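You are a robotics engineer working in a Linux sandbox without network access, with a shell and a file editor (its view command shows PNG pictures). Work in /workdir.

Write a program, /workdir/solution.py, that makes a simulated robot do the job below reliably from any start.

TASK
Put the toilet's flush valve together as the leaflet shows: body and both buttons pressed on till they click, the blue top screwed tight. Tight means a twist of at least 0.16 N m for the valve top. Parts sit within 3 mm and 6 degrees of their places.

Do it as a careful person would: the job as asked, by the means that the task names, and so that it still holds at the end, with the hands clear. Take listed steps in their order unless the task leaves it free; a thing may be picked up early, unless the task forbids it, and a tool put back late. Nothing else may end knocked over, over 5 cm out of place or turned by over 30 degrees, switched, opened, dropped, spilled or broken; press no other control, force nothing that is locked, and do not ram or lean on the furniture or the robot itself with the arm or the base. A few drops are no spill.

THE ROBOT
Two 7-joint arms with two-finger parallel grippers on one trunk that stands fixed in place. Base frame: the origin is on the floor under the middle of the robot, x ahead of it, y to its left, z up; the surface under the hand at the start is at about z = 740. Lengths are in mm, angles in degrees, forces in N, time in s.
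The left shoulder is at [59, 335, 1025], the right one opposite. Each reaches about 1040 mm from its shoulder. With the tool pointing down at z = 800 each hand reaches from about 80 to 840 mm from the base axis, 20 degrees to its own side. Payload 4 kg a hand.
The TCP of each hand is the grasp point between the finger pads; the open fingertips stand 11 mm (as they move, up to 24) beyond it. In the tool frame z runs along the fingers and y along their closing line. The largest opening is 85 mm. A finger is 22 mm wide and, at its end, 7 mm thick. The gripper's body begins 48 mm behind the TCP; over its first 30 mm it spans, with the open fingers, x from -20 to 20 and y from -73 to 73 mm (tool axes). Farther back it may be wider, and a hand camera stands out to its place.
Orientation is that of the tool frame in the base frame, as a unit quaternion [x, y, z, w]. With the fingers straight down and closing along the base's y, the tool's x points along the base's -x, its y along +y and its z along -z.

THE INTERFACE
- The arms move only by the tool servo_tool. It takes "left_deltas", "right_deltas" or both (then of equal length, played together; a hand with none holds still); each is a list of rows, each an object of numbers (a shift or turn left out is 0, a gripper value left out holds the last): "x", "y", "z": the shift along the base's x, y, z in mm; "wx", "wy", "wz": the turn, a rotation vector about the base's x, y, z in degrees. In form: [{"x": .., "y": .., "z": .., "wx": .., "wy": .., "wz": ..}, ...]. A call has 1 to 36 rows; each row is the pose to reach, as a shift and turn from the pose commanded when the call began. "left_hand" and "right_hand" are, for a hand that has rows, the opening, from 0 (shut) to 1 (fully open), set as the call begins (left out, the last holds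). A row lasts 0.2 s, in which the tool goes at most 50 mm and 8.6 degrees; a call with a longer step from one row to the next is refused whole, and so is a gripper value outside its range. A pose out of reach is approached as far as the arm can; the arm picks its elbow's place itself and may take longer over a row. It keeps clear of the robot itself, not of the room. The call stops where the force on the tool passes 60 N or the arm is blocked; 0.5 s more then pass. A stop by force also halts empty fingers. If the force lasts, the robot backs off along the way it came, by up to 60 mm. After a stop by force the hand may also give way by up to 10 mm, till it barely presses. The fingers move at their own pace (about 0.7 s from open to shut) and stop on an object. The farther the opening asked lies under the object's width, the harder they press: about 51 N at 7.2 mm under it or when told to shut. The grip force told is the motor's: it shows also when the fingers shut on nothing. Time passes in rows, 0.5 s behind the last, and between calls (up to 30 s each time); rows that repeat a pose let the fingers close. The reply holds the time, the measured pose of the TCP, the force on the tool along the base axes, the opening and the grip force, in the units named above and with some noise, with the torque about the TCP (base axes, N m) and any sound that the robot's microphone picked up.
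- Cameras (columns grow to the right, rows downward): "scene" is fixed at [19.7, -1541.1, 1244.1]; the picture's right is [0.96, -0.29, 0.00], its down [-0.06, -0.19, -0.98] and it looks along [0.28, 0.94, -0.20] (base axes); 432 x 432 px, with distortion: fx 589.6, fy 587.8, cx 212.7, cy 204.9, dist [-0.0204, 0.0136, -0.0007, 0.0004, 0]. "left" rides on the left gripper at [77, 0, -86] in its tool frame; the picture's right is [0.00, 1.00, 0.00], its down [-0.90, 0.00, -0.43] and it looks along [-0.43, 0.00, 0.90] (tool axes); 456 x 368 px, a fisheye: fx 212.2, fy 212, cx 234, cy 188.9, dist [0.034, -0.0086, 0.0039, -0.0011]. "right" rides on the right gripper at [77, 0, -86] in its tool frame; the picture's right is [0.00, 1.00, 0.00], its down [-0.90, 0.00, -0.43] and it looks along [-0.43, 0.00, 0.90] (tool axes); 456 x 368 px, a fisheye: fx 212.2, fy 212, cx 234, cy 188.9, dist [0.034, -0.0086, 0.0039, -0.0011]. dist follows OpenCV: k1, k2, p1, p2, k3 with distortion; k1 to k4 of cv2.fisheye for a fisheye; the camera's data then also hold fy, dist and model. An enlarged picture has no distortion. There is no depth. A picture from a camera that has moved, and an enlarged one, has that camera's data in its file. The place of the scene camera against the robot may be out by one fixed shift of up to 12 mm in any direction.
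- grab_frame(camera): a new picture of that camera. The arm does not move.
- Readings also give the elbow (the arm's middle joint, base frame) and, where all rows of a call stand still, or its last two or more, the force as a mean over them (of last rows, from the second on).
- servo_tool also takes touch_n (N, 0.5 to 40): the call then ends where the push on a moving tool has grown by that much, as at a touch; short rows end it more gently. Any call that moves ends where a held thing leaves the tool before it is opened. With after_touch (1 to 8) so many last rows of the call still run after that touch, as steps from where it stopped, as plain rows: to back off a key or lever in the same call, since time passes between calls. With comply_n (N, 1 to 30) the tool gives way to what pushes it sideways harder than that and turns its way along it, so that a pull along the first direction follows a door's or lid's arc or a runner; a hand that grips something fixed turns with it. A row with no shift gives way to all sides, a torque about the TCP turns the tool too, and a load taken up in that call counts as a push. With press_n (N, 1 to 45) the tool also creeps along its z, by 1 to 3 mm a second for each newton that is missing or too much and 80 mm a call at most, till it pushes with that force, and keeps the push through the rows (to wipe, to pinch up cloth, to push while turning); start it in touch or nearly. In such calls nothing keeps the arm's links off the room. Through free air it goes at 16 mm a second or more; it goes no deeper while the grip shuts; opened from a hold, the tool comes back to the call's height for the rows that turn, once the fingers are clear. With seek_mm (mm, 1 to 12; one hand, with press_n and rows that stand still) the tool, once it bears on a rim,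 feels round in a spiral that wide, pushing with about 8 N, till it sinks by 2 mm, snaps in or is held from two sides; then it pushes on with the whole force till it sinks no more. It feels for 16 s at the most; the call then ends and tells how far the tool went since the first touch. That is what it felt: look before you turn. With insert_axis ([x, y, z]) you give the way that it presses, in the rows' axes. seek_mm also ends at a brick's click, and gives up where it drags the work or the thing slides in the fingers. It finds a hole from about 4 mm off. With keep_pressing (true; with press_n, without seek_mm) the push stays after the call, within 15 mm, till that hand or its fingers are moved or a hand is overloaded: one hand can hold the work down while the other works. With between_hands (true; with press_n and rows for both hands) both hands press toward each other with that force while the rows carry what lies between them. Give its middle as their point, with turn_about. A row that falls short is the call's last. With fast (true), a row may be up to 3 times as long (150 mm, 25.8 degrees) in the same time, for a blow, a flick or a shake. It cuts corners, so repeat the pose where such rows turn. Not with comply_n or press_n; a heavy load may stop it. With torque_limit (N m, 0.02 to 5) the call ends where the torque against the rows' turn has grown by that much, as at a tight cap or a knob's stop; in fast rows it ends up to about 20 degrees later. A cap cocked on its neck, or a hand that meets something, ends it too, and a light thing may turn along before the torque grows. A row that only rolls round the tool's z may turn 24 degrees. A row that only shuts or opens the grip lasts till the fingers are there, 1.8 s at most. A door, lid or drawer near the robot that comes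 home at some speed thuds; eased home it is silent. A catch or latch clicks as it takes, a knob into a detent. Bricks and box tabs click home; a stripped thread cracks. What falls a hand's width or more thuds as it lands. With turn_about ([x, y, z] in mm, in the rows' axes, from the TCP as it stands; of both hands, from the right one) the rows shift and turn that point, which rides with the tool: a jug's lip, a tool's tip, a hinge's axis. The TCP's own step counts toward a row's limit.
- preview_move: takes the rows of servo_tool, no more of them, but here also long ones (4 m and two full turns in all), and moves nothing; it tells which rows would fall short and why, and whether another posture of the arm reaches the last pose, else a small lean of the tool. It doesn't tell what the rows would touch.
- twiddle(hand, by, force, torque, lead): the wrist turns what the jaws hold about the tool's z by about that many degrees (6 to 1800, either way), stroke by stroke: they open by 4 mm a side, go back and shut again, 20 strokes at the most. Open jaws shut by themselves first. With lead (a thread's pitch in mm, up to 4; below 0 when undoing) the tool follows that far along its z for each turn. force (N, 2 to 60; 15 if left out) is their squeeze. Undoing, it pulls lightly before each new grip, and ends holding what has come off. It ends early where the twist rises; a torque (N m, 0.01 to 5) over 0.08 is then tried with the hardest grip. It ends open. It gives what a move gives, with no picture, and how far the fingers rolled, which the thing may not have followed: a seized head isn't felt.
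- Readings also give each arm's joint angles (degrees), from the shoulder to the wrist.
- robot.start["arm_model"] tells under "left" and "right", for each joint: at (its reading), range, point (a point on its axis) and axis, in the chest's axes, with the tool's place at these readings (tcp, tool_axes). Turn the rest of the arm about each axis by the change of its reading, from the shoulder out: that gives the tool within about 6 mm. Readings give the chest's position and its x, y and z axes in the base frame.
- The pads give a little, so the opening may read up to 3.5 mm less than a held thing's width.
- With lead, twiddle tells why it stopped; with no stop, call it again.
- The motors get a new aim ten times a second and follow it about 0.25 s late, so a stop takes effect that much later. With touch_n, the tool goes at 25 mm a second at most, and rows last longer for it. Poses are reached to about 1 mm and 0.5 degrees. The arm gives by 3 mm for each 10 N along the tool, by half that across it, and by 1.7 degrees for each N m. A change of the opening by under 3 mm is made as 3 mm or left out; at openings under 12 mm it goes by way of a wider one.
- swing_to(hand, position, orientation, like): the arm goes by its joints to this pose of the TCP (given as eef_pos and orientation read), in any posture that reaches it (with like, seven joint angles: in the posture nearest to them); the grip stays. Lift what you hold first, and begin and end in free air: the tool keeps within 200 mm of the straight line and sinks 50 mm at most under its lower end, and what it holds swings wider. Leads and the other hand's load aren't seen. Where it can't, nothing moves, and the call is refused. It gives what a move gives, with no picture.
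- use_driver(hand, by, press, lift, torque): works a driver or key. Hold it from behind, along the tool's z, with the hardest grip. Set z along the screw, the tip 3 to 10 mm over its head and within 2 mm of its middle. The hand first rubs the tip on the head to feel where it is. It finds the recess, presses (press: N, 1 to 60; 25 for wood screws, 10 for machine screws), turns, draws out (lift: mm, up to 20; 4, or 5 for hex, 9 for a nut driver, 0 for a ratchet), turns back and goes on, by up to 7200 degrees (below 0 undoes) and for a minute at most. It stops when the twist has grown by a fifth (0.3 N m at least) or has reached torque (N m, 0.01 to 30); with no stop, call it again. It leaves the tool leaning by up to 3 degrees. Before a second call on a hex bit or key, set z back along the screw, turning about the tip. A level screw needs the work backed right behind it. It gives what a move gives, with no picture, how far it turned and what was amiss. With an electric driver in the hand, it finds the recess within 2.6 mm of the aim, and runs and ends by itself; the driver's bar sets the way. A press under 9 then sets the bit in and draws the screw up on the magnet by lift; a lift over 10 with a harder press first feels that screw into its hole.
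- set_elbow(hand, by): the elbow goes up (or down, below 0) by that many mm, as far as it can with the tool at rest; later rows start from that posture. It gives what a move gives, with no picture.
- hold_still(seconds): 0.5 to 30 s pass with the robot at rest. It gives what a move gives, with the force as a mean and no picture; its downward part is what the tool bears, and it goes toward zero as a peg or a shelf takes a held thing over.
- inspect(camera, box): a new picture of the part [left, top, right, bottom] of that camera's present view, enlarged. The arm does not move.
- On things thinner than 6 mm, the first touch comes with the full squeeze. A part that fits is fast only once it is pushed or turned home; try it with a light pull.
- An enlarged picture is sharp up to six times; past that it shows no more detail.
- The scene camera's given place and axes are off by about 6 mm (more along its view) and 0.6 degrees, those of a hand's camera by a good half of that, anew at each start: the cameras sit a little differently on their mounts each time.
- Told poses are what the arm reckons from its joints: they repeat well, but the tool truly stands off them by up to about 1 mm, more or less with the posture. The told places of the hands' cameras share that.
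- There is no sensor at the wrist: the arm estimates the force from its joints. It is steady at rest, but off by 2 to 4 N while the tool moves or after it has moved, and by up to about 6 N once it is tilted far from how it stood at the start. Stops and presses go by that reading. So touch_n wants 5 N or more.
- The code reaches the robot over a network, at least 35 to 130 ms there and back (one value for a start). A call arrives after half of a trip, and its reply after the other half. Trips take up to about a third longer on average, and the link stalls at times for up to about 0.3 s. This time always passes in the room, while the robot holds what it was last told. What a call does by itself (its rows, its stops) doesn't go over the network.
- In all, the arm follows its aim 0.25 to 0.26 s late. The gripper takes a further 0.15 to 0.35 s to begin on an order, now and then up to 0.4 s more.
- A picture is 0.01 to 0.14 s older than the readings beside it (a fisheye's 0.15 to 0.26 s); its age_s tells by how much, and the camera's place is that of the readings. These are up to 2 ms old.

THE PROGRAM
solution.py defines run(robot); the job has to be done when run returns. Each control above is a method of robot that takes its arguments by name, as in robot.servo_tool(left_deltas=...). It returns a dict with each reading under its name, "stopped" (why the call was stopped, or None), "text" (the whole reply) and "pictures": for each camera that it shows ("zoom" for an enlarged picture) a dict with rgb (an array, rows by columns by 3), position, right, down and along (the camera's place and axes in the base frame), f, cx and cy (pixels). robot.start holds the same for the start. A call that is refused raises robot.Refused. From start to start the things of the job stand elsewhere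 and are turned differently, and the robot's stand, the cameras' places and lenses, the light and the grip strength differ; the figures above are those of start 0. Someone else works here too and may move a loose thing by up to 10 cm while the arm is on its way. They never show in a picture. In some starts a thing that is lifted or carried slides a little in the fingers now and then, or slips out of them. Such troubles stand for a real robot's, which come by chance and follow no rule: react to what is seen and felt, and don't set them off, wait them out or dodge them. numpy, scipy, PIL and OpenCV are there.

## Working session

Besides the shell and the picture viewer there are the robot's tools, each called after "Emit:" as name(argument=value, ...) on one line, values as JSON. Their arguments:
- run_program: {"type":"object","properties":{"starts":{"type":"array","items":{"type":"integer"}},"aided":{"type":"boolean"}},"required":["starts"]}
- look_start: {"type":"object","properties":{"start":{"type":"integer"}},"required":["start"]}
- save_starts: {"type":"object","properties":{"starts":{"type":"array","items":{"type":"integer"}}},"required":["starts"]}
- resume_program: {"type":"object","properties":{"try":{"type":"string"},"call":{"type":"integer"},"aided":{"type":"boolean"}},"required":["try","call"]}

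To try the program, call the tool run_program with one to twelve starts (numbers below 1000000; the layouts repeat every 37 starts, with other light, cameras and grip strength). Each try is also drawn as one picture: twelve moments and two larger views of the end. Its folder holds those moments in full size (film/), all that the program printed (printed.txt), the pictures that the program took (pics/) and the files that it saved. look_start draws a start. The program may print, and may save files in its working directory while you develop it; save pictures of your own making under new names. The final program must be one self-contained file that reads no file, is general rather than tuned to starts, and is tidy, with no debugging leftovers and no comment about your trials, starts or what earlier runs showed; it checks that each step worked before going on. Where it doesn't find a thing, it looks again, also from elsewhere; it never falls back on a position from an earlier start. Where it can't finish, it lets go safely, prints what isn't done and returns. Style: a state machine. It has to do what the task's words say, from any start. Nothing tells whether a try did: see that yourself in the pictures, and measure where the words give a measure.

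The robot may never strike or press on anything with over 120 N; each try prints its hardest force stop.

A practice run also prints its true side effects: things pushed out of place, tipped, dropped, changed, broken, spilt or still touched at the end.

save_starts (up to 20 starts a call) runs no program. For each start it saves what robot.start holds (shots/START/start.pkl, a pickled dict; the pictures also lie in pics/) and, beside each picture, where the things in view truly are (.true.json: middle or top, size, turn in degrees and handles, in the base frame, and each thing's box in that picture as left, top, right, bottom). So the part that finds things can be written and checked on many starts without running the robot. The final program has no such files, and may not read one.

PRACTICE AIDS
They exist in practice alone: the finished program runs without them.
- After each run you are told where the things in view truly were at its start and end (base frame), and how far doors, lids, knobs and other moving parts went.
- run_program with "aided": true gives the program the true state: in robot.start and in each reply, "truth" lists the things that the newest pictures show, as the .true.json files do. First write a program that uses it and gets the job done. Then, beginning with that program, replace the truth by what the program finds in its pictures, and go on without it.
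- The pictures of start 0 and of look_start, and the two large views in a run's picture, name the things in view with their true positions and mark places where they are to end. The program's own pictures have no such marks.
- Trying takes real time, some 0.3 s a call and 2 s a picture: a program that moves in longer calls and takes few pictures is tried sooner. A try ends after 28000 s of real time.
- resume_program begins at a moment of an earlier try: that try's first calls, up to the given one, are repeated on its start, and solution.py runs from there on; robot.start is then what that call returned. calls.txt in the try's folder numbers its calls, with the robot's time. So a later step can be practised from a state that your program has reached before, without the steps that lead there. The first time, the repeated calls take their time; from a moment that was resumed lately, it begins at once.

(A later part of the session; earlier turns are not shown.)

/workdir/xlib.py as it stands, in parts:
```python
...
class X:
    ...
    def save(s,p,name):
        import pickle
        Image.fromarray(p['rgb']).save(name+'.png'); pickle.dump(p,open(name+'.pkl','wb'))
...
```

Emit:
run_program(starts=[834703,780820,149024,773673,783923,554932,134099,342046,130463,748896,235462,425121])

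```text
start 834703: the program ran to its end; ended at 448 s after 271 calls; force stops 0; side effects: none; picture: runs/035_start834703/film.png
truly, at the start (base frame, mm): valve outlet middle [447.0, 100.0, 784.0], turned -59.0 degrees; outlet washer middle [408.0, 195.0, 759.0], turned -90.0 degrees; lift tube middle [299.0, 4.0, 782.0], turned -173.0 degrees; ring float middle [438.0, 290.0, 765.0], turned -90.0 degrees; valve body middle [561.0, -111.0, 777.0], turned 41.0 degrees; valve top middle [383.0, -184.0, 762.0], turned 116.0 degrees; large flush button middle [350.0, 86.0, 756.0], turned 174.0 degrees; small flush button middle [457.0, 2.0, 756.0], turned -141.0 degrees; flush valve leaflet middle [774.0, -6.0, 873.0], turned -93.0 degrees; flush valve board middle [478.0, 75.0, 752.0], turned -90.0 degrees
truly, at the end (base frame, mm): valve outlet middle [447.0, 104.0, 784.0], turned -66.0 degrees; outlet washer middle [448.0, 104.0, 781.0], turned -104.0 degrees; lift tube middle [448.0, 104.0, 826.0], turned 179.0 degrees; ring float middle [448.0, 104.0, 805.0], turned -97.0 degrees; valve body middle [447.0, 104.0, 818.0], turned -78.0 degrees; valve top middle [447.0, 104.0, 875.0], turned 117.0 degrees; large flush button middle [453.0, 93.0, 888.0], turned 178.0 degrees; small flush button middle [440.0, 118.0, 888.0], turned -142.0 degrees
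The valve is assembled.

start 780820: the program ran to its end; ended at 549 s after 358 calls; force stops 0; side effects: none; picture: runs/035_start780820/film.png
truly, at the start (base frame, mm): valve outlet middle [593.0, -66.0, 784.0], turned 93.0 degrees; outlet washer middle [485.0, 115.0, 759.0], turned -90.0 degrees; lift tube middle [571.0, 74.0, 790.0], turned -4.0 degrees; ring float middle [515.0, 210.0, 765.0], turned -90.0 degrees; valve body middle [475.0, -5.0, 777.0], turned -126.0 degrees; valve top middle [542.0, -157.0, 762.0], turned -78.0 degrees; large flush button middle [384.0, -65.0, 749.0], turned 101.0 degrees; small flush button middle [452.0, -326.0, 749.0], turned -105.0 degrees; flush valve board middle [555.0, -5.0, 752.0], turned -90.0 degrees
truly, at the end (base frame, mm): valve outlet middle [591.0, -66.0, 784.0], turned 87.0 degrees; outlet washer middle [591.0, -66.0, 781.0], turned -101.0 degrees; lift tube middle [591.0, -65.0, 826.0], turned -18.0 degrees; ring float middle [590.0, -66.0, 805.0], turned -97.0 degrees; valve body middle [591.0, -66.0, 818.0], turned 8.0 degrees; valve top middle [591.0, -66.0, 875.0], turned -84.0 degrees; large flush button middle [590.0, -54.0, 888.0], turned 154.0 degrees; small flush button middle [593.0, -82.0, 888.0], turned -113.0 degrees
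body, inserting: the left arm was stopped on its way
The valve is assembled.

start 149024: the program ran to its end; ended at 453 s after 276 calls; force stops 0; side effects: none; picture: runs/035_start149024/film.png
truly, at the start (base frame, mm): valve outlet middle [542.0, 16.0, 784.0], turned 110.0 degrees; outlet washer middle [446.0, 75.0, 759.0], turned -93.0 degrees; lift tube middle [630.0, 37.0, 790.0], turned 104.0 degrees; ring float middle [480.0, 169.0, 765.0], turned -93.0 degrees; valve body middle [427.0, -120.0, 777.0], turned -65.0 degrees; valve top middle [444.0, -226.0, 762.0], turned 110.0 degrees; large flush button middle [633.0, -170.0, 756.0], turned 75.0 degrees; small flush button middle [373.0, -215.0, 756.0], turned -37.0 degrees; flush valve board middle [510.0, -48.0, 752.0], turned -93.0 degrees
truly, at the end (base frame, mm): valve outlet middle [545.0, 13.0, 784.0], turned 102.0 degrees; outlet washer middle [545.0, 14.0, 781.0], turned -108.0 degrees; lift tube middle [546.0, 13.0, 826.0], turned 93.0 degrees; ring float middle [546.0, 13.0, 805.0], turned -103.0 degrees; valve body middle [545.0, 13.0, 818.0], turned 147.0 degrees; valve top middle [545.0, 13.0, 875.0], turned 110.0 degrees; large flush button middle [549.0, 2.0, 888.0], turned 78.0 degrees; small flush button middle [540.0, 28.0, 888.0], turned -43.0 degrees
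The valve is assembled.

start 773673: the program ran to its end; ended at 454 s after 279 calls; force stops 0; side effects: none; picture: runs/035_start773673/film.png
truly, at the start (base frame, mm): valve outlet middle [516.0, 26.0, 784.0], turned -117.0 degrees; outlet washer middle [439.0, 178.0, 759.0], turned -90.0 degrees; lift tube middle [618.0, 52.0, 790.0], turned 125.0 degrees; ring float middle [470.0, 272.0, 765.0], turned -90.0 degrees; valve body middle [612.0, -102.0, 777.0], turned 138.0 degrees; valve top middle [456.0, -112.0, 762.0], turned -91.0 degrees; large flush button middle [341.0, -105.0, 749.0], turned -166.0 degrees; small flush button middle [436.0, 49.0, 756.0], turned 30.0 degrees; flush valve board middle [509.0, 57.0, 752.0], turned -90.0 degrees
truly, at the end (base frame, mm): valve outlet middle [518.0, 26.0, 784.0], turned -117.0 degrees; outlet washer middle [518.0, 25.0, 781.0], turned -91.0 degrees; lift tube middle [518.0, 26.0, 826.0], turned 126.0 degrees; ring float middle [518.0, 25.0, 805.0], turned -88.0 degrees; valve body middle [518.0, 26.0, 818.0], turned -139.0 degrees; valve top middle [518.0, 26.0, 875.0], turned -95.0 degrees; large flush button middle [519.0, 38.0, 888.0], turned -108.0 degrees; small flush button middle [517.0, 10.0, 888.0], turned 41.0 degrees
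truly, parts that move: brown carton back bottom flap turns from 90 (shut) to 0 (open) degrees: 0 at the start, 0 to 0 on the way, 0 at the end; brown carton back wall turns from 90 (shut) to 0 (open) degrees: 178 at the start, 178 to 178 on the way, 178 at the end
The valve is assembled.

start 783923: the program ran to its end; ended at 584 s after 324 calls; force stops 0; side effects: none; picture: runs/035_start783923/film.png
truly, at the start (base frame, mm): valve outlet middle [440.0, 135.0, 784.0], turned 147.0 degrees; outlet washer middle [389.0, 237.0, 759.0], turned -91.0 degrees; lift tube middle [558.0, 227.0, 790.0], turned 139.0 degrees; ring float middle [421.0, 332.0, 765.0], turned -91.0 degrees; valve body middle [580.0, 59.0, 777.0], turned 40.0 degrees; valve top middle [539.0, -116.0, 762.0], turned 149.0 degrees; large flush button middle [298.0, -117.0, 754.0], turned -19.0 degrees; small flush button middle [298.0, 132.0, 749.0], turned -87.0 degrees; flush valve board middle [456.0, 116.0, 752.0], turned -91.0 degrees; flush valve leaflet middle [785.0, -37.0, 873.0], turned -82.0 degrees
truly, at the end (base frame, mm): valve outlet middle [443.0, 134.0, 784.0], turned 137.0 degrees; outlet washer middle [443.0, 135.0, 781.0], turned -107.0 degrees; lift tube middle [443.0, 134.0, 826.0], turned 128.0 degrees; ring float middle [444.0, 134.0, 805.0], turned -97.0 degrees; valve body middle [443.0, 134.0, 818.0], turned 48.0 degrees; valve top middle [443.0, 134.0, 875.0], turned 145.0 degrees; large flush button middle [453.0, 127.0, 888.0], turned -29.0 degrees; small flush button middle [430.0, 143.0, 888.0], turned -78.0 degrees
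small button, inserting: it did not come to rest at its place
small button, inserting: it did not come to rest at its place
small button, inserting: it did not come to rest at its place
The valve is assembled.

start 554932: the program ran to its end; ended at 455 s after 288 calls; force stops 0; side effects: none; picture: runs/035_start554932/film.png
truly, at the start (base frame, mm): valve outlet middle [516.0, 133.0, 784.0], turned 47.0 degrees; outlet washer middle [456.0, 227.0, 759.0], turned -93.0 degrees; lift tube middle [646.0, 20.0, 790.0], turned 129.0 degrees; ring float middle [490.0, 320.0, 765.0], turned -93.0 degrees; valve body middle [512.0, -5.0, 777.0], turned -64.0 degrees; valve top middle [393.0, 100.0, 762.0], turned 53.0 degrees; large flush button middle [400.0, -104.0, 756.0], turned 37.0 degrees; small flush button middle [385.0, -6.0, 756.0], turned 140.0 degrees; flush valve board middle [520.0, 104.0, 752.0], turned -93.0 degrees
truly, at the end (base frame, mm): valve outlet middle [517.0, 130.0, 784.0], turned 49.0 degrees; outlet washer middle [518.0, 129.0, 781.0], turned -83.0 degrees; lift tube middle [517.0, 130.0, 826.0], turned 119.0 degrees; ring float middle [518.0, 131.0, 805.0], turned -96.0 degrees; valve body middle [517.0, 130.0, 818.0], turned 171.0 degrees; valve top middle [517.0, 130.0, 875.0], turned 59.0 degrees; large flush button middle [511.0, 120.0, 888.0], turned 17.0 degrees; small flush button middle [525.0, 144.0, 888.0], turned 179.0 degrees
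The valve is assembled.

start 134099: the program ran to its end; ended at 477 s after 280 calls; force stops 0; side effects: none; picture: runs/035_start134099/film.png
truly, at the start (base frame, mm): valve outlet middle [504.0, 4.0, 784.0], turned -179.0 degrees; outlet washer middle [430.0, 110.0, 759.0], turned -86.0 degrees; lift tube middle [622.0, 77.0, 790.0], turned 10.0 degrees; ring float middle [453.0, 207.0, 765.0], turned -86.0 degrees; valve body middle [418.0, -276.0, 777.0], turned -88.0 degrees; valve top middle [588.0, -89.0, 762.0], turned -108.0 degrees; large flush button middle [370.0, -88.0, 756.0], turned 64.0 degrees; small flush button middle [513.0, 77.0, 756.0], turned 99.0 degrees; flush valve board middle [508.0, -4.0, 752.0], turned -86.0 degrees; flush valve leaflet middle [810.0, -192.0, 873.0], turned -86.0 degrees
truly, at the end (base frame, mm): valve outlet middle [505.0, 4.0, 784.0], turned 180.0 degrees; outlet washer middle [505.0, 4.0, 781.0], turned -92.0 degrees; lift tube middle [506.0, 5.0, 826.0], turned 4.0 degrees; ring float middle [506.0, 5.0, 805.0], turned -93.0 degrees; valve body middle [505.0, 4.0, 818.0], turned -110.0 degrees; valve top middle [505.0, 4.0, 875.0], turned -114.0 degrees; large flush button middle [510.0, 15.0, 888.0], turned 84.0 degrees; small flush button middle [499.0, -11.0, 888.0], turned 107.0 degrees
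The valve is assembled.

start 342046: the program ran to its end; ended at 513 s after 328 calls; force stops 0; side effects: none; picture: runs/035_start342046/film.png
truly, at the start (base frame, mm): valve outlet middle [674.0, 7.0, 784.0], turned 99.0 degrees; outlet washer middle [692.0, 179.0, 759.0], turned -135.0 degrees; lift tube middle [806.0, -7.0, 790.0], turned 71.0 degrees; ring float middle [781.0, 225.0, 765.0], turned -135.0 degrees; valve body middle [508.0, 60.0, 777.0], turned -109.0 degrees; valve top middle [528.0, -133.0, 762.0], turned -71.0 degrees; large flush button middle [596.0, -191.0, 756.0], turned -80.0 degrees; small flush button middle [607.0, 105.0, 756.0], turned -173.0 degrees; flush valve board middle [657.0, 44.0, 752.0], turned -135.0 degrees
truly, at the end (base frame, mm): valve outlet middle [650.0, -27.0, 784.0], turned 88.0 degrees; outlet washer middle [651.0, -27.0, 781.0], turned -140.0 degrees; lift tube middle [650.0, -27.0, 826.0], turned 71.0 degrees; ring float middle [650.0, -26.0, 805.0], turned -140.0 degrees; valve body middle [650.0, -27.0, 818.0], turned 123.0 degrees; valve top middle [650.0, -27.0, 875.0], turned -78.0 degrees; large flush button middle [648.0, -15.0, 888.0], turned -74.0 degrees; small flush button middle [654.0, -43.0, 888.0], turned -124.0 degrees; flush valve leaflet middle [788.0, -314.0, 873.0], turned -146.0 degrees
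float, checking: it does not seem to be on its seat
body, inserting: the left arm was stopped on its way
The valve is assembled.

start 130463: the program ran to its end; ended at 471 s after 288 calls; force stops 0; side effects: none; picture: runs/035_start130463/film.png
truly, at the start (base frame, mm): valve outlet middle [534.0, -158.0, 784.0], turned 43.0 degrees; outlet washer middle [494.0, 24.0, 759.0], turned -92.0 degrees; lift tube middle [427.0, -105.0, 790.0], turned -77.0 degrees; ring float middle [527.0, 118.0, 765.0], turned -92.0 degrees; valve body middle [691.0, -7.0, 777.0], turned 95.0 degrees; valve top middle [564.0, -365.0, 762.0], turned -134.0 degrees; large flush button middle [696.0, -213.0, 756.0], turned 113.0 degrees; small flush button middle [552.0, 30.0, 756.0], turned 76.0 degrees; flush valve board middle [560.0, -98.0, 752.0], turned -92.0 degrees
truly, at the end (base frame, mm): valve outlet middle [536.0, -160.0, 784.0], turned 45.0 degrees; outlet washer middle [536.0, -160.0, 781.0], turned -83.0 degrees; lift tube middle [536.0, -160.0, 826.0], turned -78.0 degrees; ring float middle [536.0, -160.0, 805.0], turned -91.0 degrees; valve body middle [536.0, -160.0, 818.0], turned -145.0 degrees; valve top middle [536.0, -160.0, 875.0], turned -132.0 degrees; large flush button middle [544.0, -151.0, 888.0], turned 122.0 degrees; small flush button middle [525.0, -172.0, 888.0], turned 145.0 degrees
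The valve is assembled.

start 748896: the program ran to its end; ended at 482 s after 294 calls; force stops 0; side effects: none; picture: runs/035_start748896/film.png
truly, at the start (base frame, mm): valve outlet middle [642.0, 45.0, 784.0], turned 37.0 degrees; outlet washer middle [536.0, 53.0, 759.0], turned -43.0 degrees; lift tube middle [621.0, -63.0, 790.0], turned -122.0 degrees; ring float middle [487.0, 140.0, 765.0], turned -43.0 degrees; valve body middle [725.0, 144.0, 777.0], turned 94.0 degrees; valve top middle [891.0, -190.0, 759.0], turned 76.0 degrees; large flush button middle [644.0, -126.0, 756.0], turned -75.0 degrees; small flush button middle [805.0, 44.0, 756.0], turned 51.0 degrees; flush valve board middle [671.0, 22.0, 752.0], turned -43.0 degrees
truly, at the end (base frame, mm): valve outlet middle [644.0, 44.0, 784.0], turned 38.0 degrees; outlet washer middle [645.0, 44.0, 781.0], turned -46.0 degrees; lift tube middle [644.0, 44.0, 826.0], turned -123.0 degrees; ring float middle [645.0, 44.0, 805.0], turned -39.0 degrees; valve body middle [644.0, 44.0, 818.0], turned -110.0 degrees; valve top middle [644.0, 44.0, 875.0], turned 84.0 degrees; large flush button middle [643.0, 32.0, 888.0], turned -83.0 degrees; small flush button middle [646.0, 59.0, 888.0], turned 7.0 degrees
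The valve is assembled.

start 235462: the program ran to its end; ended at 485 s after 307 calls; force stops 0; side effects: none; picture: runs/035_start235462/film.png
truly, at the start (base frame, mm): valve outlet middle [465.0, 36.0, 784.0], turned 107.0 degrees; outlet washer middle [370.0, 209.0, 759.0], turned -88.0 degrees; lift tube middle [585.0, -33.0, 790.0], turned -128.0 degrees; ring float middle [396.0, 305.0, 765.0], turned -88.0 degrees; valve body middle [559.0, 162.0, 777.0], turned 86.0 degrees; valve top middle [435.0, -179.0, 762.0], turned -104.0 degrees; large flush button middle [322.0, -147.0, 756.0], turned -11.0 degrees; small flush button middle [317.0, -36.0, 756.0], turned -10.0 degrees; flush valve board middle [445.0, 92.0, 752.0], turned -88.0 degrees; flush valve leaflet middle [775.0, -46.0, 873.0], turned -105.0 degrees
truly, at the end (base frame, mm): valve outlet middle [468.0, 40.0, 784.0], turned 106.0 degrees; outlet washer middle [468.0, 41.0, 781.0], turned -93.0 degrees; lift tube middle [468.0, 40.0, 826.0], turned -134.0 degrees; ring float middle [467.0, 40.0, 805.0], turned -83.0 degrees; valve body middle [468.0, 40.0, 818.0], turned -102.0 degrees; valve top middle [468.0, 40.0, 875.0], turned -105.0 degrees; large flush button middle [471.0, 52.0, 888.0], turned -14.0 degrees; small flush button middle [464.0, 25.0, 888.0], turned 59.0 degrees
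top, checking: it does not seem to be on its seat
The valve is assembled.

start 425121: the program ran to its end; ended at 470 s after 288 calls; force stops 0; side effects: none; picture: runs/035_start425121/film.png
truly, at the start (base frame, mm): valve outlet middle [479.0, -164.0, 784.0], turned -67.0 degrees; outlet washer middle [391.0, 7.0, 759.0], turned -87.0 degrees; lift tube middle [578.0, -84.0, 790.0], turned 115.0 degrees; ring float middle [417.0, 103.0, 765.0], turned -87.0 degrees; valve body middle [554.0, -323.0, 777.0], turned 12.0 degrees; valve top middle [467.0, -332.0, 762.0], turned -87.0 degrees; large flush button middle [530.0, 7.0, 756.0], turned -166.0 degrees; small flush button middle [584.0, -138.0, 756.0], turned -91.0 degrees; flush valve board middle [467.0, -110.0, 752.0], turned -87.0 degrees; flush valve leaflet middle [769.0, -277.0, 873.0], turned -86.0 degrees
truly, at the end (base frame, mm): valve outlet middle [478.0, -163.0, 784.0], turned -69.0 degrees; outlet washer middle [479.0, -163.0, 781.0], turned -81.0 degrees; lift tube middle [478.0, -163.0, 826.0], turned 114.0 degrees; ring float middle [478.0, -163.0, 805.0], turned -103.0 degrees; valve body middle [478.0, -163.0, 818.0], turned -73.0 degrees; valve top middle [478.0, -163.0, 875.0], turned -84.0 degrees; large flush button middle [477.0, -151.0, 888.0], turned -170.0 degrees; small flush button middle [480.0, -179.0, 888.0], turned -88.0 degrees; flush valve leaflet middle [769.0, -277.0, 873.0], turned -86.0 degrees
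truly, parts that move: brown carton right top flap turns from 90 (shut) to 0 (open) degrees: -0 at the start, -0 to -0 on the way, -0 at the end; brown carton back wall turns from 90 (shut) to 0 (open) degrees: 178 at the start, 178 to 178 on the way, 178 at the end; brown carton back top flap turns from 90 (shut) to 0 (open) degrees: 0 at the start, 0 to 0 on the way, 0 at the end
float, inserting: the right arm was stopped on its way
The valve is assembled.
```

```bash
cd /workdir; cmp solution.py bak/solution_035.py && echo same; head -3 runs/035_start783923/calls.txt | cut -c1-200; ls runs/035_start783923 runs/035_start783923/film; for d in runs/035_*; do echo "$d left:$(grep -c 'left the tool' $d/calls.txt) thud:$(grep -c thud $d/calls.txt) snap:$(grep -c snap $d/calls.txt) torque:$(grep -c 'rose to' $d/calls.txt) twiddle:$(grep -c twiddle $d/calls.txt)"; done; grep -h twiddle runs/035_start783923/calls.txt | cut -c1-250
```

```text
same
1 0.1 s grab_frame
2 0.2 s grab_frame
3 3.8 s preview_move
runs/035_start783923:
calls.txt
film
film.png
pics
printed.txt
solution.py

runs/035_start783923/film:
00_0s.png
01_23s.png
02_46s.png
03_72s.png
04_97s.png
05_126s.png
06_152s.png
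07_190s.png
08_242s.png
09_386s.png
10_484s.png
11_584s.png
runs/035_start130463 left:0 thud:0 snap:0 torque:0 twiddle:2
runs/035_start134099 left:0 thud:0 snap:0 torque:0 twiddle:2
runs/035_start149024 left:0 thud:0 snap:0 torque:0 twiddle:2
runs/035_start235462 left:0 thud:0 snap:0 torque:0 twiddle:2
runs/035_start342046 left:0 thud:0 snap:0 torque:0 twiddle:2
runs/035_start425121 left:0 thud:0 snap:0 torque:0 twiddle:2
runs/035_start554932 left:0 thud:0 snap:0 torque:0 twiddle:2
runs/035_start748896 left:0 thud:0 snap:0 torque:0 twiddle:2
runs/035_start773673 left:0 thud:0 snap:0 torque:0 twiddle:2
runs/035_start780820 left:0 thud:0 snap:0 torque:0 twiddle:2
runs/035_start783923 left:0 thud:0 snap:0 torque:0 twiddle:2
runs/035_start834703 left:0 thud:0 snap:0 torque:0 twiddle:2
176 307.5 s twiddle
177 334.1 s twiddle
```

View /workdir/runs/035_start783923/film.png

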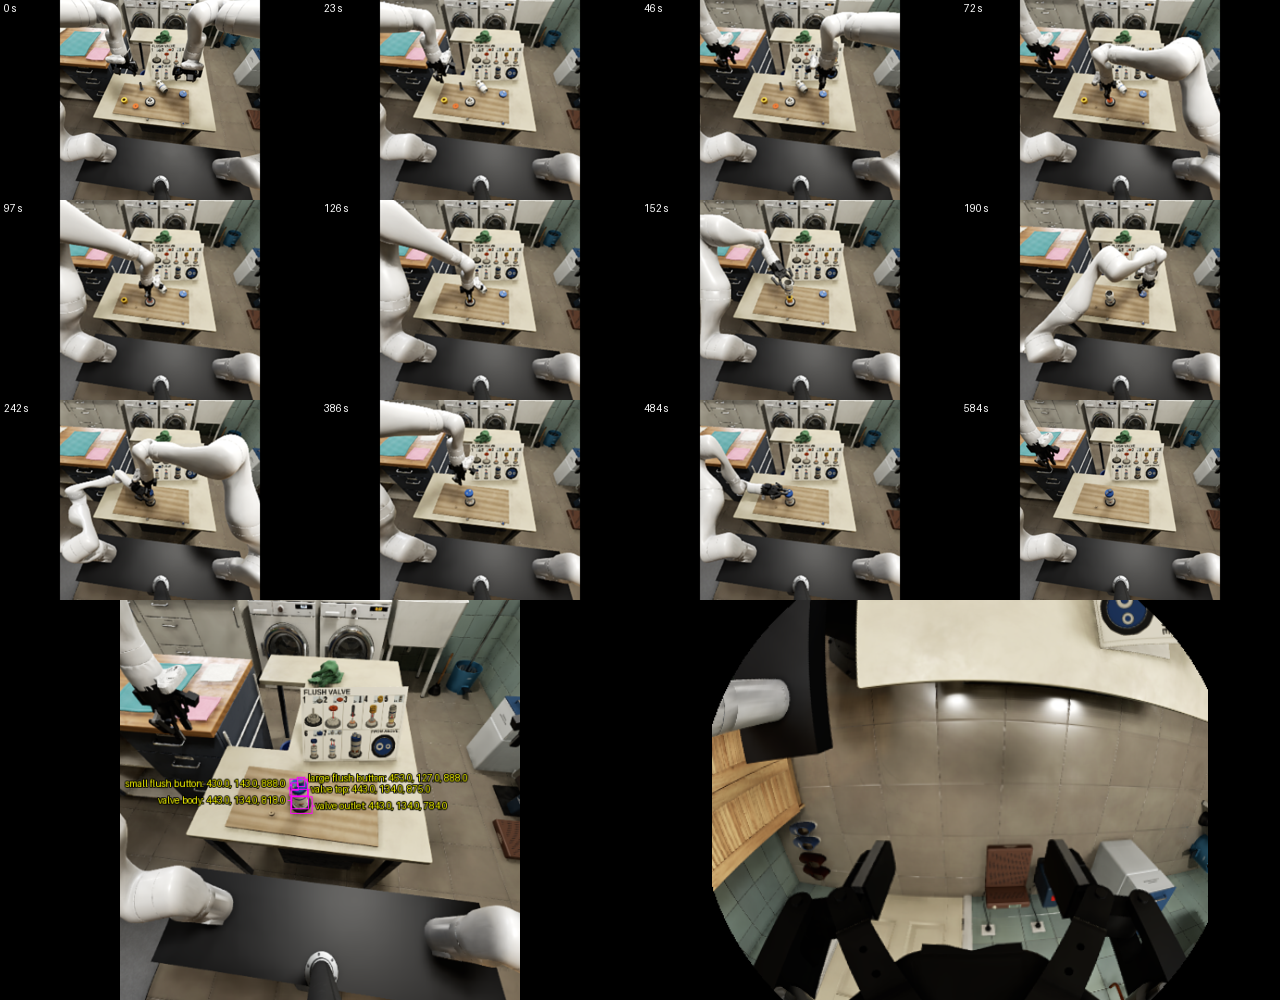

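```bash
cd /workdir && cat > t33.py <<'E'
import glob,sys
from PIL import Image,ImageDraw
rows=[]
for s,which in ((780820,0),(342046,1),(425121,0)):
    d=f'runs/035_start{s}'; C=[l.split() for l in open(d+'/calls.txt')]
    holds=[int(c[0]) for i,c in enumerate(C) if c[3]=='hold_still' and C[i-1][3]!='hold_still']
    P=sorted((int(f.split('/')[-1].split('_')[0]),f) for f in glob.glob(d+'/pics/*.png'))
    shots=[int(c[0]) for c in C if c[3] in('inspect','grab_frame')]; P=[p for p in P if p[0]>0]
    print(s,holds,len(shots),len(P),[p[0] for p in P[:6]],shots[:6])
    k=sum(n<holds[which] for n in shots); rows.append([(s,shots[j],P[j][1]) for j in range(k-1,k+5)])
M=Image.new('RGB',(6*260,3*260))
for y,r in enumerate(rows):
    for x,(s,n,f) in enumerate(r):
        im=Image.open(f).convert('RGB').resize((260,260)).rotate(180); ImageDraw.Draw(im).text((4,4),f'{s} call {n}',fill='red'); M.paste(im,(260*x,260*y))
M.save('m.png')
E
python3 t33.py
```

```text
780820 [117] 122 122 [1, 2, 11, 12, 13, 14] [1, 2, 9, 10, 11, 12]
342046 [123, 139] 92 92 [1, 2, 9, 10, 11, 12] [1, 2, 8, 9, 10, 11]
425121 [88] 80 80 [1, 2, 12, 13, 14, 15] [1, 2, 10, 11, 12, 13]
```

View /workdir/m.png

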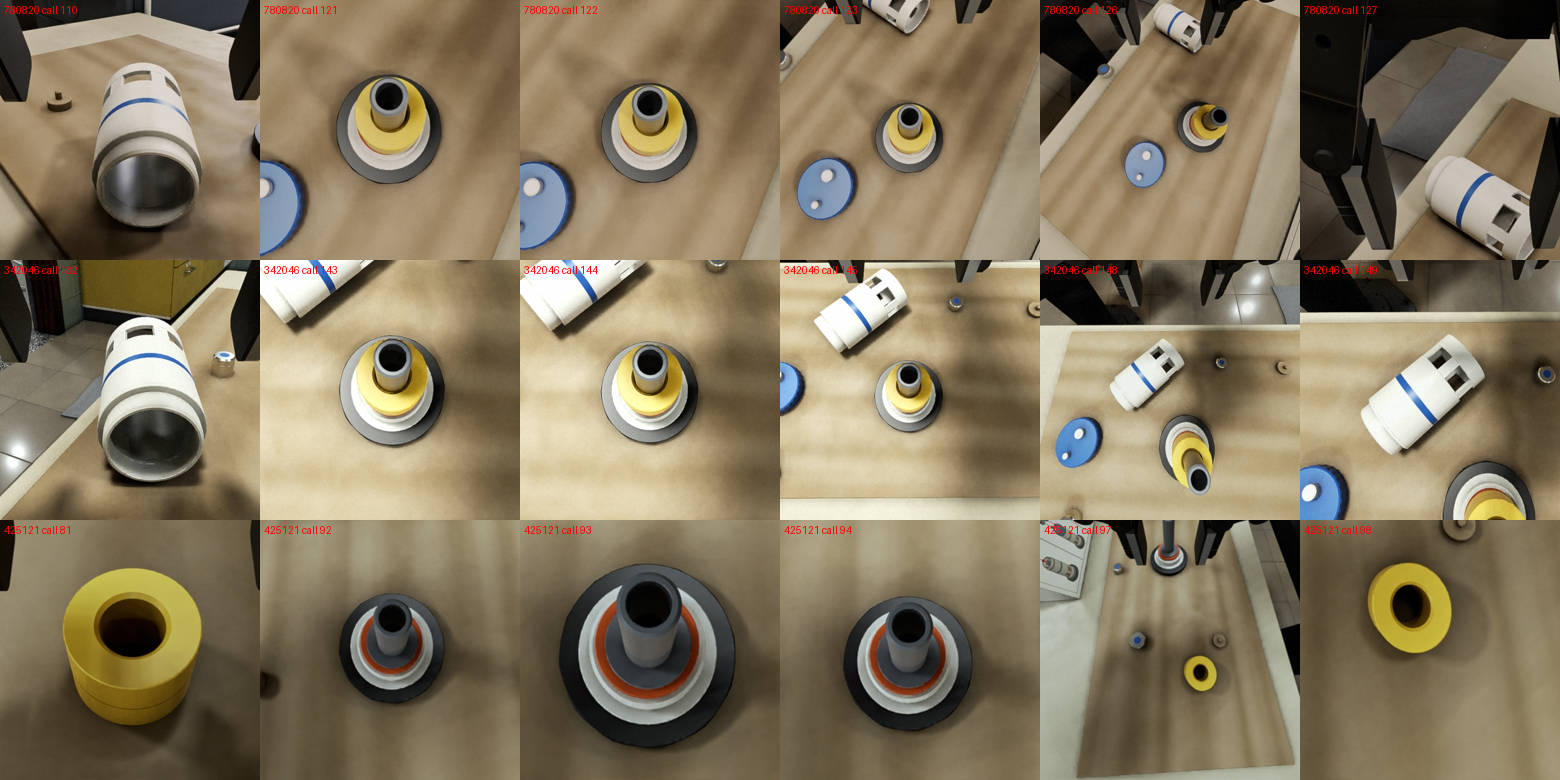

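Emit:
run_program(starts=[582160,248875,729552,216807,766166,448017,753263,900861,293148,198945,779124,766539])

```text
start 582160: the program ran to its end; ended at 465 s after 267 calls; force stops 0; side effects: none; picture: runs/036_start582160/film.png
truly, at the start (base frame, mm): valve outlet middle [554.0, -70.0, 784.0], turned -82.0 degrees; outlet washer middle [486.0, 35.0, 759.0], turned -93.0 degrees; lift tube middle [608.0, -184.0, 790.0], turned 125.0 degrees; ring float middle [521.0, 129.0, 765.0], turned -93.0 degrees; valve body middle [524.0, -286.0, 777.0], turned -39.0 degrees; valve top middle [428.0, -77.0, 762.0], turned 8.0 degrees; large flush button middle [432.0, 14.0, 756.0], turned 135.0 degrees; small flush button middle [645.0, -37.0, 756.0], turned -136.0 degrees; flush valve board middle [549.0, -88.0, 752.0], turned -93.0 degrees; flush valve leaflet middle [866.0, -182.0, 873.0], turned -100.0 degrees; filter housing middle [508.0, 18.0, 629.0], turned 0.0 degrees
truly, at the end (base frame, mm): valve outlet middle [556.0, -71.0, 784.0], turned -92.0 degrees; outlet washer middle [556.0, -70.0, 781.0], turned -101.0 degrees; lift tube middle [556.0, -71.0, 826.0], turned 111.0 degrees; ring float middle [556.0, -70.0, 805.0], turned -99.0 degrees; valve body middle [556.0, -71.0, 818.0], turned -95.0 degrees; valve top middle [556.0, -71.0, 875.0], turned -10.0 degrees; large flush button middle [544.0, -69.0, 888.0], turned 116.0 degrees; small flush button middle [572.0, -73.0, 888.0], turned 173.0 degrees
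truly, parts that move: brown carton right bottom flap turns from 90 (shut) to 0 (open) degrees: -0 at the start, -0 to -0 on the way, -0 at the end; brown carton back top flap turns from 90 (shut) to 0 (open) degrees: 0 at the start, 0 to 0 on the way, 0 at the end
The valve is assembled.

start 248875: the program ran to its end; ended at 531 s after 283 calls; force stops 0; side effects: none; picture: runs/036_start248875/film.png
truly, at the start (base frame, mm): valve outlet middle [509.0, -71.0, 784.0], turned -113.0 degrees; outlet washer middle [444.0, 63.0, 759.0], turned -91.0 degrees; lift tube middle [374.0, -106.0, 790.0], turned -113.0 degrees; ring float middle [476.0, 157.0, 765.0], turned -91.0 degrees; valve body middle [540.0, -222.0, 777.0], turned 143.0 degrees; valve top middle [641.0, 1.0, 762.0], turned 102.0 degrees; large flush button middle [357.0, -13.0, 753.0], turned -84.0 degrees; small flush button middle [618.0, -253.0, 756.0], turned -106.0 degrees; flush valve board middle [511.0, -59.0, 752.0], turned -91.0 degrees
truly, at the end (base frame, mm): valve outlet middle [508.0, -65.0, 784.0], turned -110.0 degrees; outlet washer middle [507.0, -66.0, 781.0], turned -80.0 degrees; lift tube middle [507.0, -66.0, 826.0], turned -97.0 degrees; ring float middle [507.0, -66.0, 805.0], turned -89.0 degrees; valve body middle [508.0, -65.0, 818.0], turned -77.0 degrees; valve top middle [508.0, -65.0, 875.0], turned 106.0 degrees; large flush button middle [511.0, -77.0, 888.0], turned -144.0 degrees; small flush button middle [503.0, -50.0, 888.0], turned -101.0 degrees
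The valve is assembled.

start 729552: the program ran to its end; ended at 511 s after 305 calls; force stops 0; side effects: none; picture: runs/036_start729552/film.png
truly, at the start (base frame, mm): valve outlet middle [473.0, 116.0, 784.0], turned -25.0 degrees; outlet washer middle [385.0, 215.0, 759.0], turned -90.0 degrees; lift tube middle [597.0, -24.0, 790.0], turned 148.0 degrees; ring float middle [415.0, 310.0, 765.0], turned -90.0 degrees; valve body middle [313.0, -89.0, 777.0], turned -125.0 degrees; valve top middle [523.0, -156.0, 762.0], turned -115.0 degrees; large flush button middle [381.0, 166.0, 756.0], turned 178.0 degrees; small flush button middle [418.0, 24.0, 756.0], turned 82.0 degrees; flush valve leaflet middle [784.0, -76.0, 873.0], turned -97.0 degrees; flush valve board middle [455.0, 95.0, 752.0], turned -90.0 degrees
truly, at the end (base frame, mm): valve outlet middle [470.0, 114.0, 784.0], turned -35.0 degrees; outlet washer middle [470.0, 115.0, 781.0], turned -110.0 degrees; lift tube middle [470.0, 114.0, 826.0], turned 147.0 degrees; ring float middle [469.0, 113.0, 805.0], turned -109.0 degrees; valve body middle [470.0, 114.0, 818.0], turned -84.0 degrees; valve top middle [470.0, 114.0, 875.0], turned -130.0 degrees; large flush button middle [478.0, 123.0, 888.0], turned -177.0 degrees; small flush button middle [460.0, 102.0, 888.0], turned 71.0 degrees
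washer, inserting: it did not come to rest at its place
The valve is assembled.

start 216807: the program ran to its end; ended at 509 s after 469 calls; force stops 0; side effects: fv top on the floor; picture: runs/036_start216807/film.png
truly, at the start (base frame, mm): valve outlet middle [448.0, 81.0, 784.0], turned -46.0 degrees; outlet washer middle [369.0, 175.0, 759.0], turned -89.0 degrees; lift tube middle [636.0, -53.0, 754.0], turned 95.0 degrees; ring float middle [396.0, 271.0, 765.0], turned -89.0 degrees; valve body middle [562.0, 195.0, 777.0], turned -79.0 degrees; valve top middle [339.0, 49.0, 762.0], turned -27.0 degrees; large flush button middle [455.0, -164.0, 756.0], turned -31.0 degrees; small flush button middle [301.0, 125.0, 757.0], turned 179.0 degrees; flush valve board middle [441.0, 57.0, 752.0], turned -89.0 degrees; flush valve leaflet middle [779.0, -118.0, 873.0], turned -93.0 degrees
truly, at the end (base frame, mm): valve outlet middle [450.0, 79.0, 784.0], turned -46.0 degrees; outlet washer middle [450.0, 79.0, 781.0], turned -86.0 degrees; lift tube middle [449.0, 79.0, 826.0], turned -158.0 degrees; ring float middle [448.0, 79.0, 805.0], turned -94.0 degrees; valve body middle [450.0, 79.0, 818.0], turned 102.0 degrees; valve top middle [-30.0, 1303.0, 14.0], turned -107.0 degrees; large flush button middle [455.0, -164.0, 756.0], turned -31.0 degrees; small flush button middle [301.0, 125.0, 757.0], turned 179.0 degrees
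top, inserting: the left arm was stopped on its way
top, searching: it is nowhere to be seen
top, searching: it is nowhere to be seen
top, searching: it is nowhere to be seen
top, searching: it is nowhere to be seen
Not done: top, small button, large button.

start 766166: the program ran to its end; ended at 522 s after 296 calls; force stops 0; side effects: none; picture: runs/036_start766166/film.png
truly, at the start (base frame, mm): valve outlet middle [592.0, 73.0, 784.0], turned -147.0 degrees; outlet washer middle [485.0, 165.0, 759.0], turned -90.0 degrees; lift tube middle [422.0, -14.0, 790.0], turned -88.0 degrees; ring float middle [515.0, 260.0, 765.0], turned -90.0 degrees; valve body middle [658.0, -127.0, 777.0], turned -152.0 degrees; valve top middle [536.0, -210.0, 762.0], turned -158.0 degrees; large flush button middle [553.0, 182.0, 757.0], turned 71.0 degrees; small flush button middle [395.0, -188.0, 749.0], turned -90.0 degrees; flush valve board middle [555.0, 45.0, 752.0], turned -90.0 degrees; flush valve leaflet middle [878.0, -90.0, 873.0], turned -90.0 degrees
truly, at the end (base frame, mm): valve outlet middle [594.0, 74.0, 784.0], turned -148.0 degrees; outlet washer middle [595.0, 74.0, 781.0], turned -96.0 degrees; lift tube middle [594.0, 73.0, 826.0], turned -87.0 degrees; ring float middle [595.0, 73.0, 805.0], turned -98.0 degrees; valve body middle [594.0, 74.0, 818.0], turned -57.0 degrees; valve top middle [594.0, 74.0, 875.0], turned -165.0 degrees; large flush button middle [606.0, 77.0, 888.0], turned 87.0 degrees; small flush button middle [579.0, 70.0, 888.0], turned 102.0 degrees
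truly, parts that move: brown carton back wall turns from 90 (shut) to 0 (open) degrees: 178 at the start, 178 to 178 on the way, 178 at the end; brown carton right top flap turns from 90 (shut) to 0 (open) degrees: -0 at the start, -0 to -0 on the way, -0 at the end; brown carton back top flap turns from 90 (shut) to 0 (open) degrees: 0 at the start, 0 to 0 on the way, 0 at the end
small button, inserting: it did not come to rest at its place
The valve is assembled.

start 448017: the program ran to its end; ended at 475 s after 279 calls; force stops 0; side effects: none; picture: runs/036_start448017/film.png
truly, at the start (base frame, mm): valve outlet middle [464.0, 55.0, 784.0], turned -21.0 degrees; outlet washer middle [375.0, 182.0, 759.0], turned -89.0 degrees; lift tube middle [653.0, 193.0, 754.0], turned -114.0 degrees; ring float middle [403.0, 278.0, 765.0], turned -89.0 degrees; valve body middle [402.0, -167.0, 777.0], turned -48.0 degrees; valve top middle [334.0, 81.0, 762.0], turned 44.0 degrees; large flush button middle [333.0, -42.0, 756.0], turned 145.0 degrees; small flush button middle [525.0, -188.0, 756.0], turned -20.0 degrees; flush valve board middle [448.0, 64.0, 752.0], turned -89.0 degrees; flush valve leaflet middle [771.0, -109.0, 873.0], turned -85.0 degrees
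truly, at the end (base frame, mm): valve outlet middle [464.0, 57.0, 784.0], turned -21.0 degrees; outlet washer middle [465.0, 58.0, 781.0], turned -82.0 degrees; lift tube middle [465.0, 58.0, 826.0], turned -140.0 degrees; ring float middle [465.0, 58.0, 805.0], turned -87.0 degrees; valve body middle [464.0, 57.0, 818.0], turned 116.0 degrees; valve top middle [464.0, 57.0, 875.0], turned 47.0 degrees; large flush button middle [456.0, 49.0, 888.0], turned 135.0 degrees; small flush button middle [475.0, 69.0, 888.0], turned -34.0 degrees
truly, parts that move: brown carton back wall turns from 90 (shut) to 0 (open) degrees: 178 at the start, 178 to 178 on the way, 178 at the end; brown carton back bottom flap turns from 90 (shut) to 0 (open) degrees: 0 at the start, 0 to 0 on the way, 0 at the end
The valve is assembled.

start 753263: the program ran to its end; ended at 495 s after 281 calls; force stops 0; side effects: none; picture: runs/036_start753263/film.png
truly, at the start (base frame, mm): valve outlet middle [433.0, -37.0, 784.0], turned 18.0 degrees; outlet washer middle [326.0, 60.0, 759.0], turned -88.0 degrees; lift tube middle [267.0, -173.0, 790.0], turned -93.0 degrees; ring float middle [353.0, 156.0, 765.0], turned -88.0 degrees; valve body middle [527.0, -219.0, 777.0], turned 40.0 degrees; valve top middle [400.0, -359.0, 759.0], turned -154.0 degrees; large flush button middle [523.0, -43.0, 756.0], turned 87.0 degrees; small flush button middle [493.0, -121.0, 756.0], turned -69.0 degrees; flush valve leaflet middle [717.0, -183.0, 873.0], turned -91.0 degrees; flush valve board middle [399.0, -58.0, 752.0], turned -88.0 degrees
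truly, at the end (base frame, mm): valve outlet middle [435.0, -39.0, 784.0], turned 21.0 degrees; outlet washer middle [435.0, -39.0, 781.0], turned -91.0 degrees; lift tube middle [435.0, -39.0, 826.0], turned -87.0 degrees; ring float middle [435.0, -39.0, 805.0], turned -89.0 degrees; valve body middle [435.0, -39.0, 818.0], turned -61.0 degrees; valve top middle [435.0, -39.0, 875.0], turned -150.0 degrees; large flush button middle [445.0, -33.0, 888.0], turned 74.0 degrees; small flush button middle [421.0, -47.0, 888.0], turned -83.0 degrees; flush valve leaflet middle [717.0, -183.0, 873.0], turned -91.0 degrees
The valve is assembled.

start 900861: the program ran to its end; ended at 484 s after 286 calls; force stops 0; side effects: none; picture: runs/036_start900861/film.png
truly, at the start (base frame, mm): valve outlet middle [410.0, 4.0, 784.0], turned -147.0 degrees; outlet washer middle [340.0, 131.0, 759.0], turned -90.0 degrees; lift tube middle [517.0, -19.0, 790.0], turned 135.0 degrees; ring float middle [370.0, 226.0, 765.0], turned -90.0 degrees; valve body middle [406.0, -124.0, 777.0], turned 35.0 degrees; valve top middle [335.0, -245.0, 762.0], turned -21.0 degrees; large flush button middle [295.0, -96.0, 756.0], turned 25.0 degrees; small flush button middle [493.0, -118.0, 756.0], turned -55.0 degrees; flush valve board middle [409.0, 10.0, 752.0], turned -90.0 degrees; flush valve leaflet middle [733.0, -168.0, 873.0], turned -95.0 degrees; filter housing middle [458.0, 68.0, 629.0], turned 0.0 degrees; filter housing middle [358.0, 68.0, 629.0], turned 0.0 degrees
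truly, at the end (base frame, mm): valve outlet middle [411.0, 10.0, 784.0], turned -147.0 degrees; outlet washer middle [411.0, 10.0, 781.0], turned -84.0 degrees; lift tube middle [412.0, 10.0, 826.0], turned 132.0 degrees; ring float middle [412.0, 10.0, 805.0], turned -88.0 degrees; valve body middle [411.0, 10.0, 818.0], turned -56.0 degrees; valve top middle [411.0, 10.0, 875.0], turned -18.0 degrees; large flush button middle [400.0, 14.0, 888.0], turned 31.0 degrees; small flush button middle [427.0, 5.0, 888.0], turned -51.0 degrees
truly, parts that move: brown carton right bottom flap turns from 90 (shut) to 0 (open) degrees: -0 at the start, -0 to -0 on the way, -0 at the end
The valve is assembled.

start 293148: the program ran to its end; ended at 465 s after 265 calls; force stops 0; side effects: none; picture: runs/036_start293148/film.png
truly, at the start (base frame, mm): valve outlet middle [535.0, 13.0, 784.0], turned 126.0 degrees; outlet washer middle [435.0, 65.0, 759.0], turned -90.0 degrees; lift tube middle [536.0, -160.0, 790.0], turned 62.0 degrees; ring float middle [465.0, 160.0, 765.0], turned -90.0 degrees; valve body middle [622.0, -117.0, 777.0], turned -15.0 degrees; valve top middle [618.0, -213.0, 762.0], turned -48.0 degrees; large flush button middle [341.0, 10.0, 749.0], turned -164.0 degrees; small flush button middle [365.0, -103.0, 756.0], turned 165.0 degrees; flush valve board middle [505.0, -55.0, 752.0], turned -90.0 degrees
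truly, at the end (base frame, mm): valve outlet middle [535.0, 10.0, 784.0], turned 116.0 degrees; outlet washer middle [535.0, 11.0, 781.0], turned -92.0 degrees; lift tube middle [534.0, 10.0, 826.0], turned 47.0 degrees; ring float middle [535.0, 10.0, 805.0], turned -101.0 degrees; valve body middle [535.0, 10.0, 818.0], turned -81.0 degrees; valve top middle [535.0, 10.0, 875.0], turned -56.0 degrees; large flush button middle [528.0, 20.0, 888.0], turned 169.0 degrees; small flush button middle [544.0, -3.0, 888.0], turned 166.0 degrees
truly, parts that move: brown carton right bottom flap turns from 90 (shut) to 0 (open) degrees: -0 at the start, -0 to -0 on the way, -0 at the end; brown carton back bottom flap turns from 90 (shut) to 0 (open) degrees: 0 at the start, 0 to 0 on the way, 0 at the end; brown carton back wall turns from 90 (shut) to 0 (open) degrees: 178 at the start, 178 to 178 on the way, 178 at the end
The valve is assembled.

start 198945: the program ran to its end; ended at 508 s after 319 calls; force stops 0; side effects: none; picture: runs/036_start198945/film.png
truly, at the start (base frame, mm): valve outlet middle [417.0, -39.0, 784.0], turned -90.0 degrees; outlet washer middle [322.0, 80.0, 759.0], turned -90.0 degrees; lift tube middle [583.0, -55.0, 773.0], turned 75.0 degrees; ring float middle [351.0, 176.0, 765.0], turned -90.0 degrees; valve body middle [436.0, -342.0, 774.0], turned -98.0 degrees; valve top middle [307.0, -4.0, 762.0], turned 156.0 degrees; large flush button middle [406.0, 37.0, 757.0], turned 90.0 degrees; small flush button middle [263.0, -353.0, 749.0], turned 81.0 degrees; flush valve leaflet middle [718.0, -185.0, 873.0], turned -82.0 degrees; flush valve board middle [392.0, -39.0, 752.0], turned -90.0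 degrees
truly, at the end (base frame, mm): valve outlet middle [422.0, -43.0, 784.0], turned -93.0 degrees; outlet washer middle [422.0, -43.0, 781.0], turned -89.0 degrees; lift tube middle [422.0, -43.0, 826.0], turned 157.0 degrees; ring float middle [423.0, -43.0, 805.0], turned -85.0 degrees; valve body middle [422.0, -43.0, 818.0], turned 74.0 degrees; valve top middle [422.0, -43.0, 875.0], turned 149.0 degrees; large flush button middle [432.0, -49.0, 888.0], turned 20.0 degrees; small flush button middle [408.0, -34.0, 888.0], turned 103.0 degrees; flush valve leaflet middle [718.0, -185.0, 873.0], turned -82.0 degrees
truly, parts that move: brown carton right top flap turns from 90 (shut) to 0 (open) degrees: -0 at the start, -0 to -0 on the way, -0 at the end; brown carton back top flap turns from 90 (shut) to 0 (open) degrees: 0 at the start, 0 to 0 on the way, 0 at the end; brown carton back wall turns from 90 (shut) to 0 (open) degrees: 178 at the start, 178 to 178 on the way, 178 at the end
float, inserting: the right arm was stopped on its way
top, picking up: it is not where it was
The valve is assembled.

start 779124: the program ran to its end; ended at 480 s after 283 calls; force stops 0; side effects: none; picture: runs/036_start779124/film.png
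truly, at the start (base frame, mm): valve outlet middle [450.0, -32.0, 784.0], turned 102.0 degrees; outlet washer middle [400.0, 95.0, 759.0], turned -91.0 degrees; lift tube middle [290.0, -23.0, 782.0], turned -71.0 degrees; ring float middle [433.0, 189.0, 765.0], turned -91.0 degrees; valve body middle [566.0, 79.0, 777.0], turned -114.0 degrees; valve top middle [351.0, -231.0, 762.0], turned 5.0 degrees; large flush button middle [558.0, -97.0, 756.0], turned 100.0 degrees; small flush button middle [368.0, 30.0, 756.0], turned -144.0 degrees; flush valve board middle [468.0, -27.0, 752.0], turned -91.0 degrees; flush valve leaflet middle [750.0, -134.0, 873.0], turned -91.0 degrees
truly, at the end (base frame, mm): valve outlet middle [450.0, -31.0, 784.0], turned 94.0 degrees; outlet washer middle [451.0, -31.0, 781.0], turned -94.0 degrees; lift tube middle [450.0, -31.0, 826.0], turned -77.0 degrees; ring float middle [450.0, -30.0, 805.0], turned -103.0 degrees; valve body middle [450.0, -31.0, 818.0], turned 94.0 degrees; valve top middle [450.0, -31.0, 875.0], turned -9.0 degrees; large flush button middle [439.0, -29.0, 888.0], turned -174.0 degrees; small flush button middle [466.0, -33.0, 888.0], turned -137.0 degrees
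small button, picking up: it is not where it was
The valve is assembled.

start 766539: the program ran to its end; ended at 468 s after 287 calls; force stops 0; side effects: none; picture: runs/036_start766539/film.png
truly, at the start (base frame, mm): valve outlet middle [530.0, 105.0, 784.0], turned -92.0 degrees; outlet washer middle [440.0, 229.0, 759.0], turned -92.0 degrees; lift tube middle [408.0, 137.0, 790.0], turned -61.0 degrees; ring float middle [474.0, 323.0, 765.0], turned -92.0 degrees; valve body middle [417.0, -40.0, 777.0], turned -164.0 degrees; valve top middle [470.0, -187.0, 760.0], turned 52.0 degrees; large flush button middle [461.0, 106.0, 756.0], turned -5.0 degrees; small flush button middle [525.0, 24.0, 756.0], turned -91.0 degrees; flush valve board middle [505.0, 106.0, 752.0], turned -92.0 degrees
truly, at the end (base frame, mm): valve outlet middle [525.0, 107.0, 784.0], turned -94.0 degrees; outlet washer middle [525.0, 107.0, 781.0], turned -99.0 degrees; lift tube middle [526.0, 106.0, 826.0], turned -68.0 degrees; ring float middle [527.0, 106.0, 805.0], turned -90.0 degrees; valve body middle [525.0, 107.0, 818.0], turned 58.0 degrees; valve top middle [525.0, 107.0, 875.0], turned 49.0 degrees; large flush button middle [518.0, 98.0, 888.0], turned 11.0 degrees; small flush button middle [536.0, 119.0, 888.0], turned -144.0 degrees
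truly, parts that move: brown carton back bottom flap turns from 90 (shut) to 0 (open) degrees: 0 at the start, 0 to 0 on the way, 0 at the end
top, picking up: it is not where it was
The valve is assembled.
```

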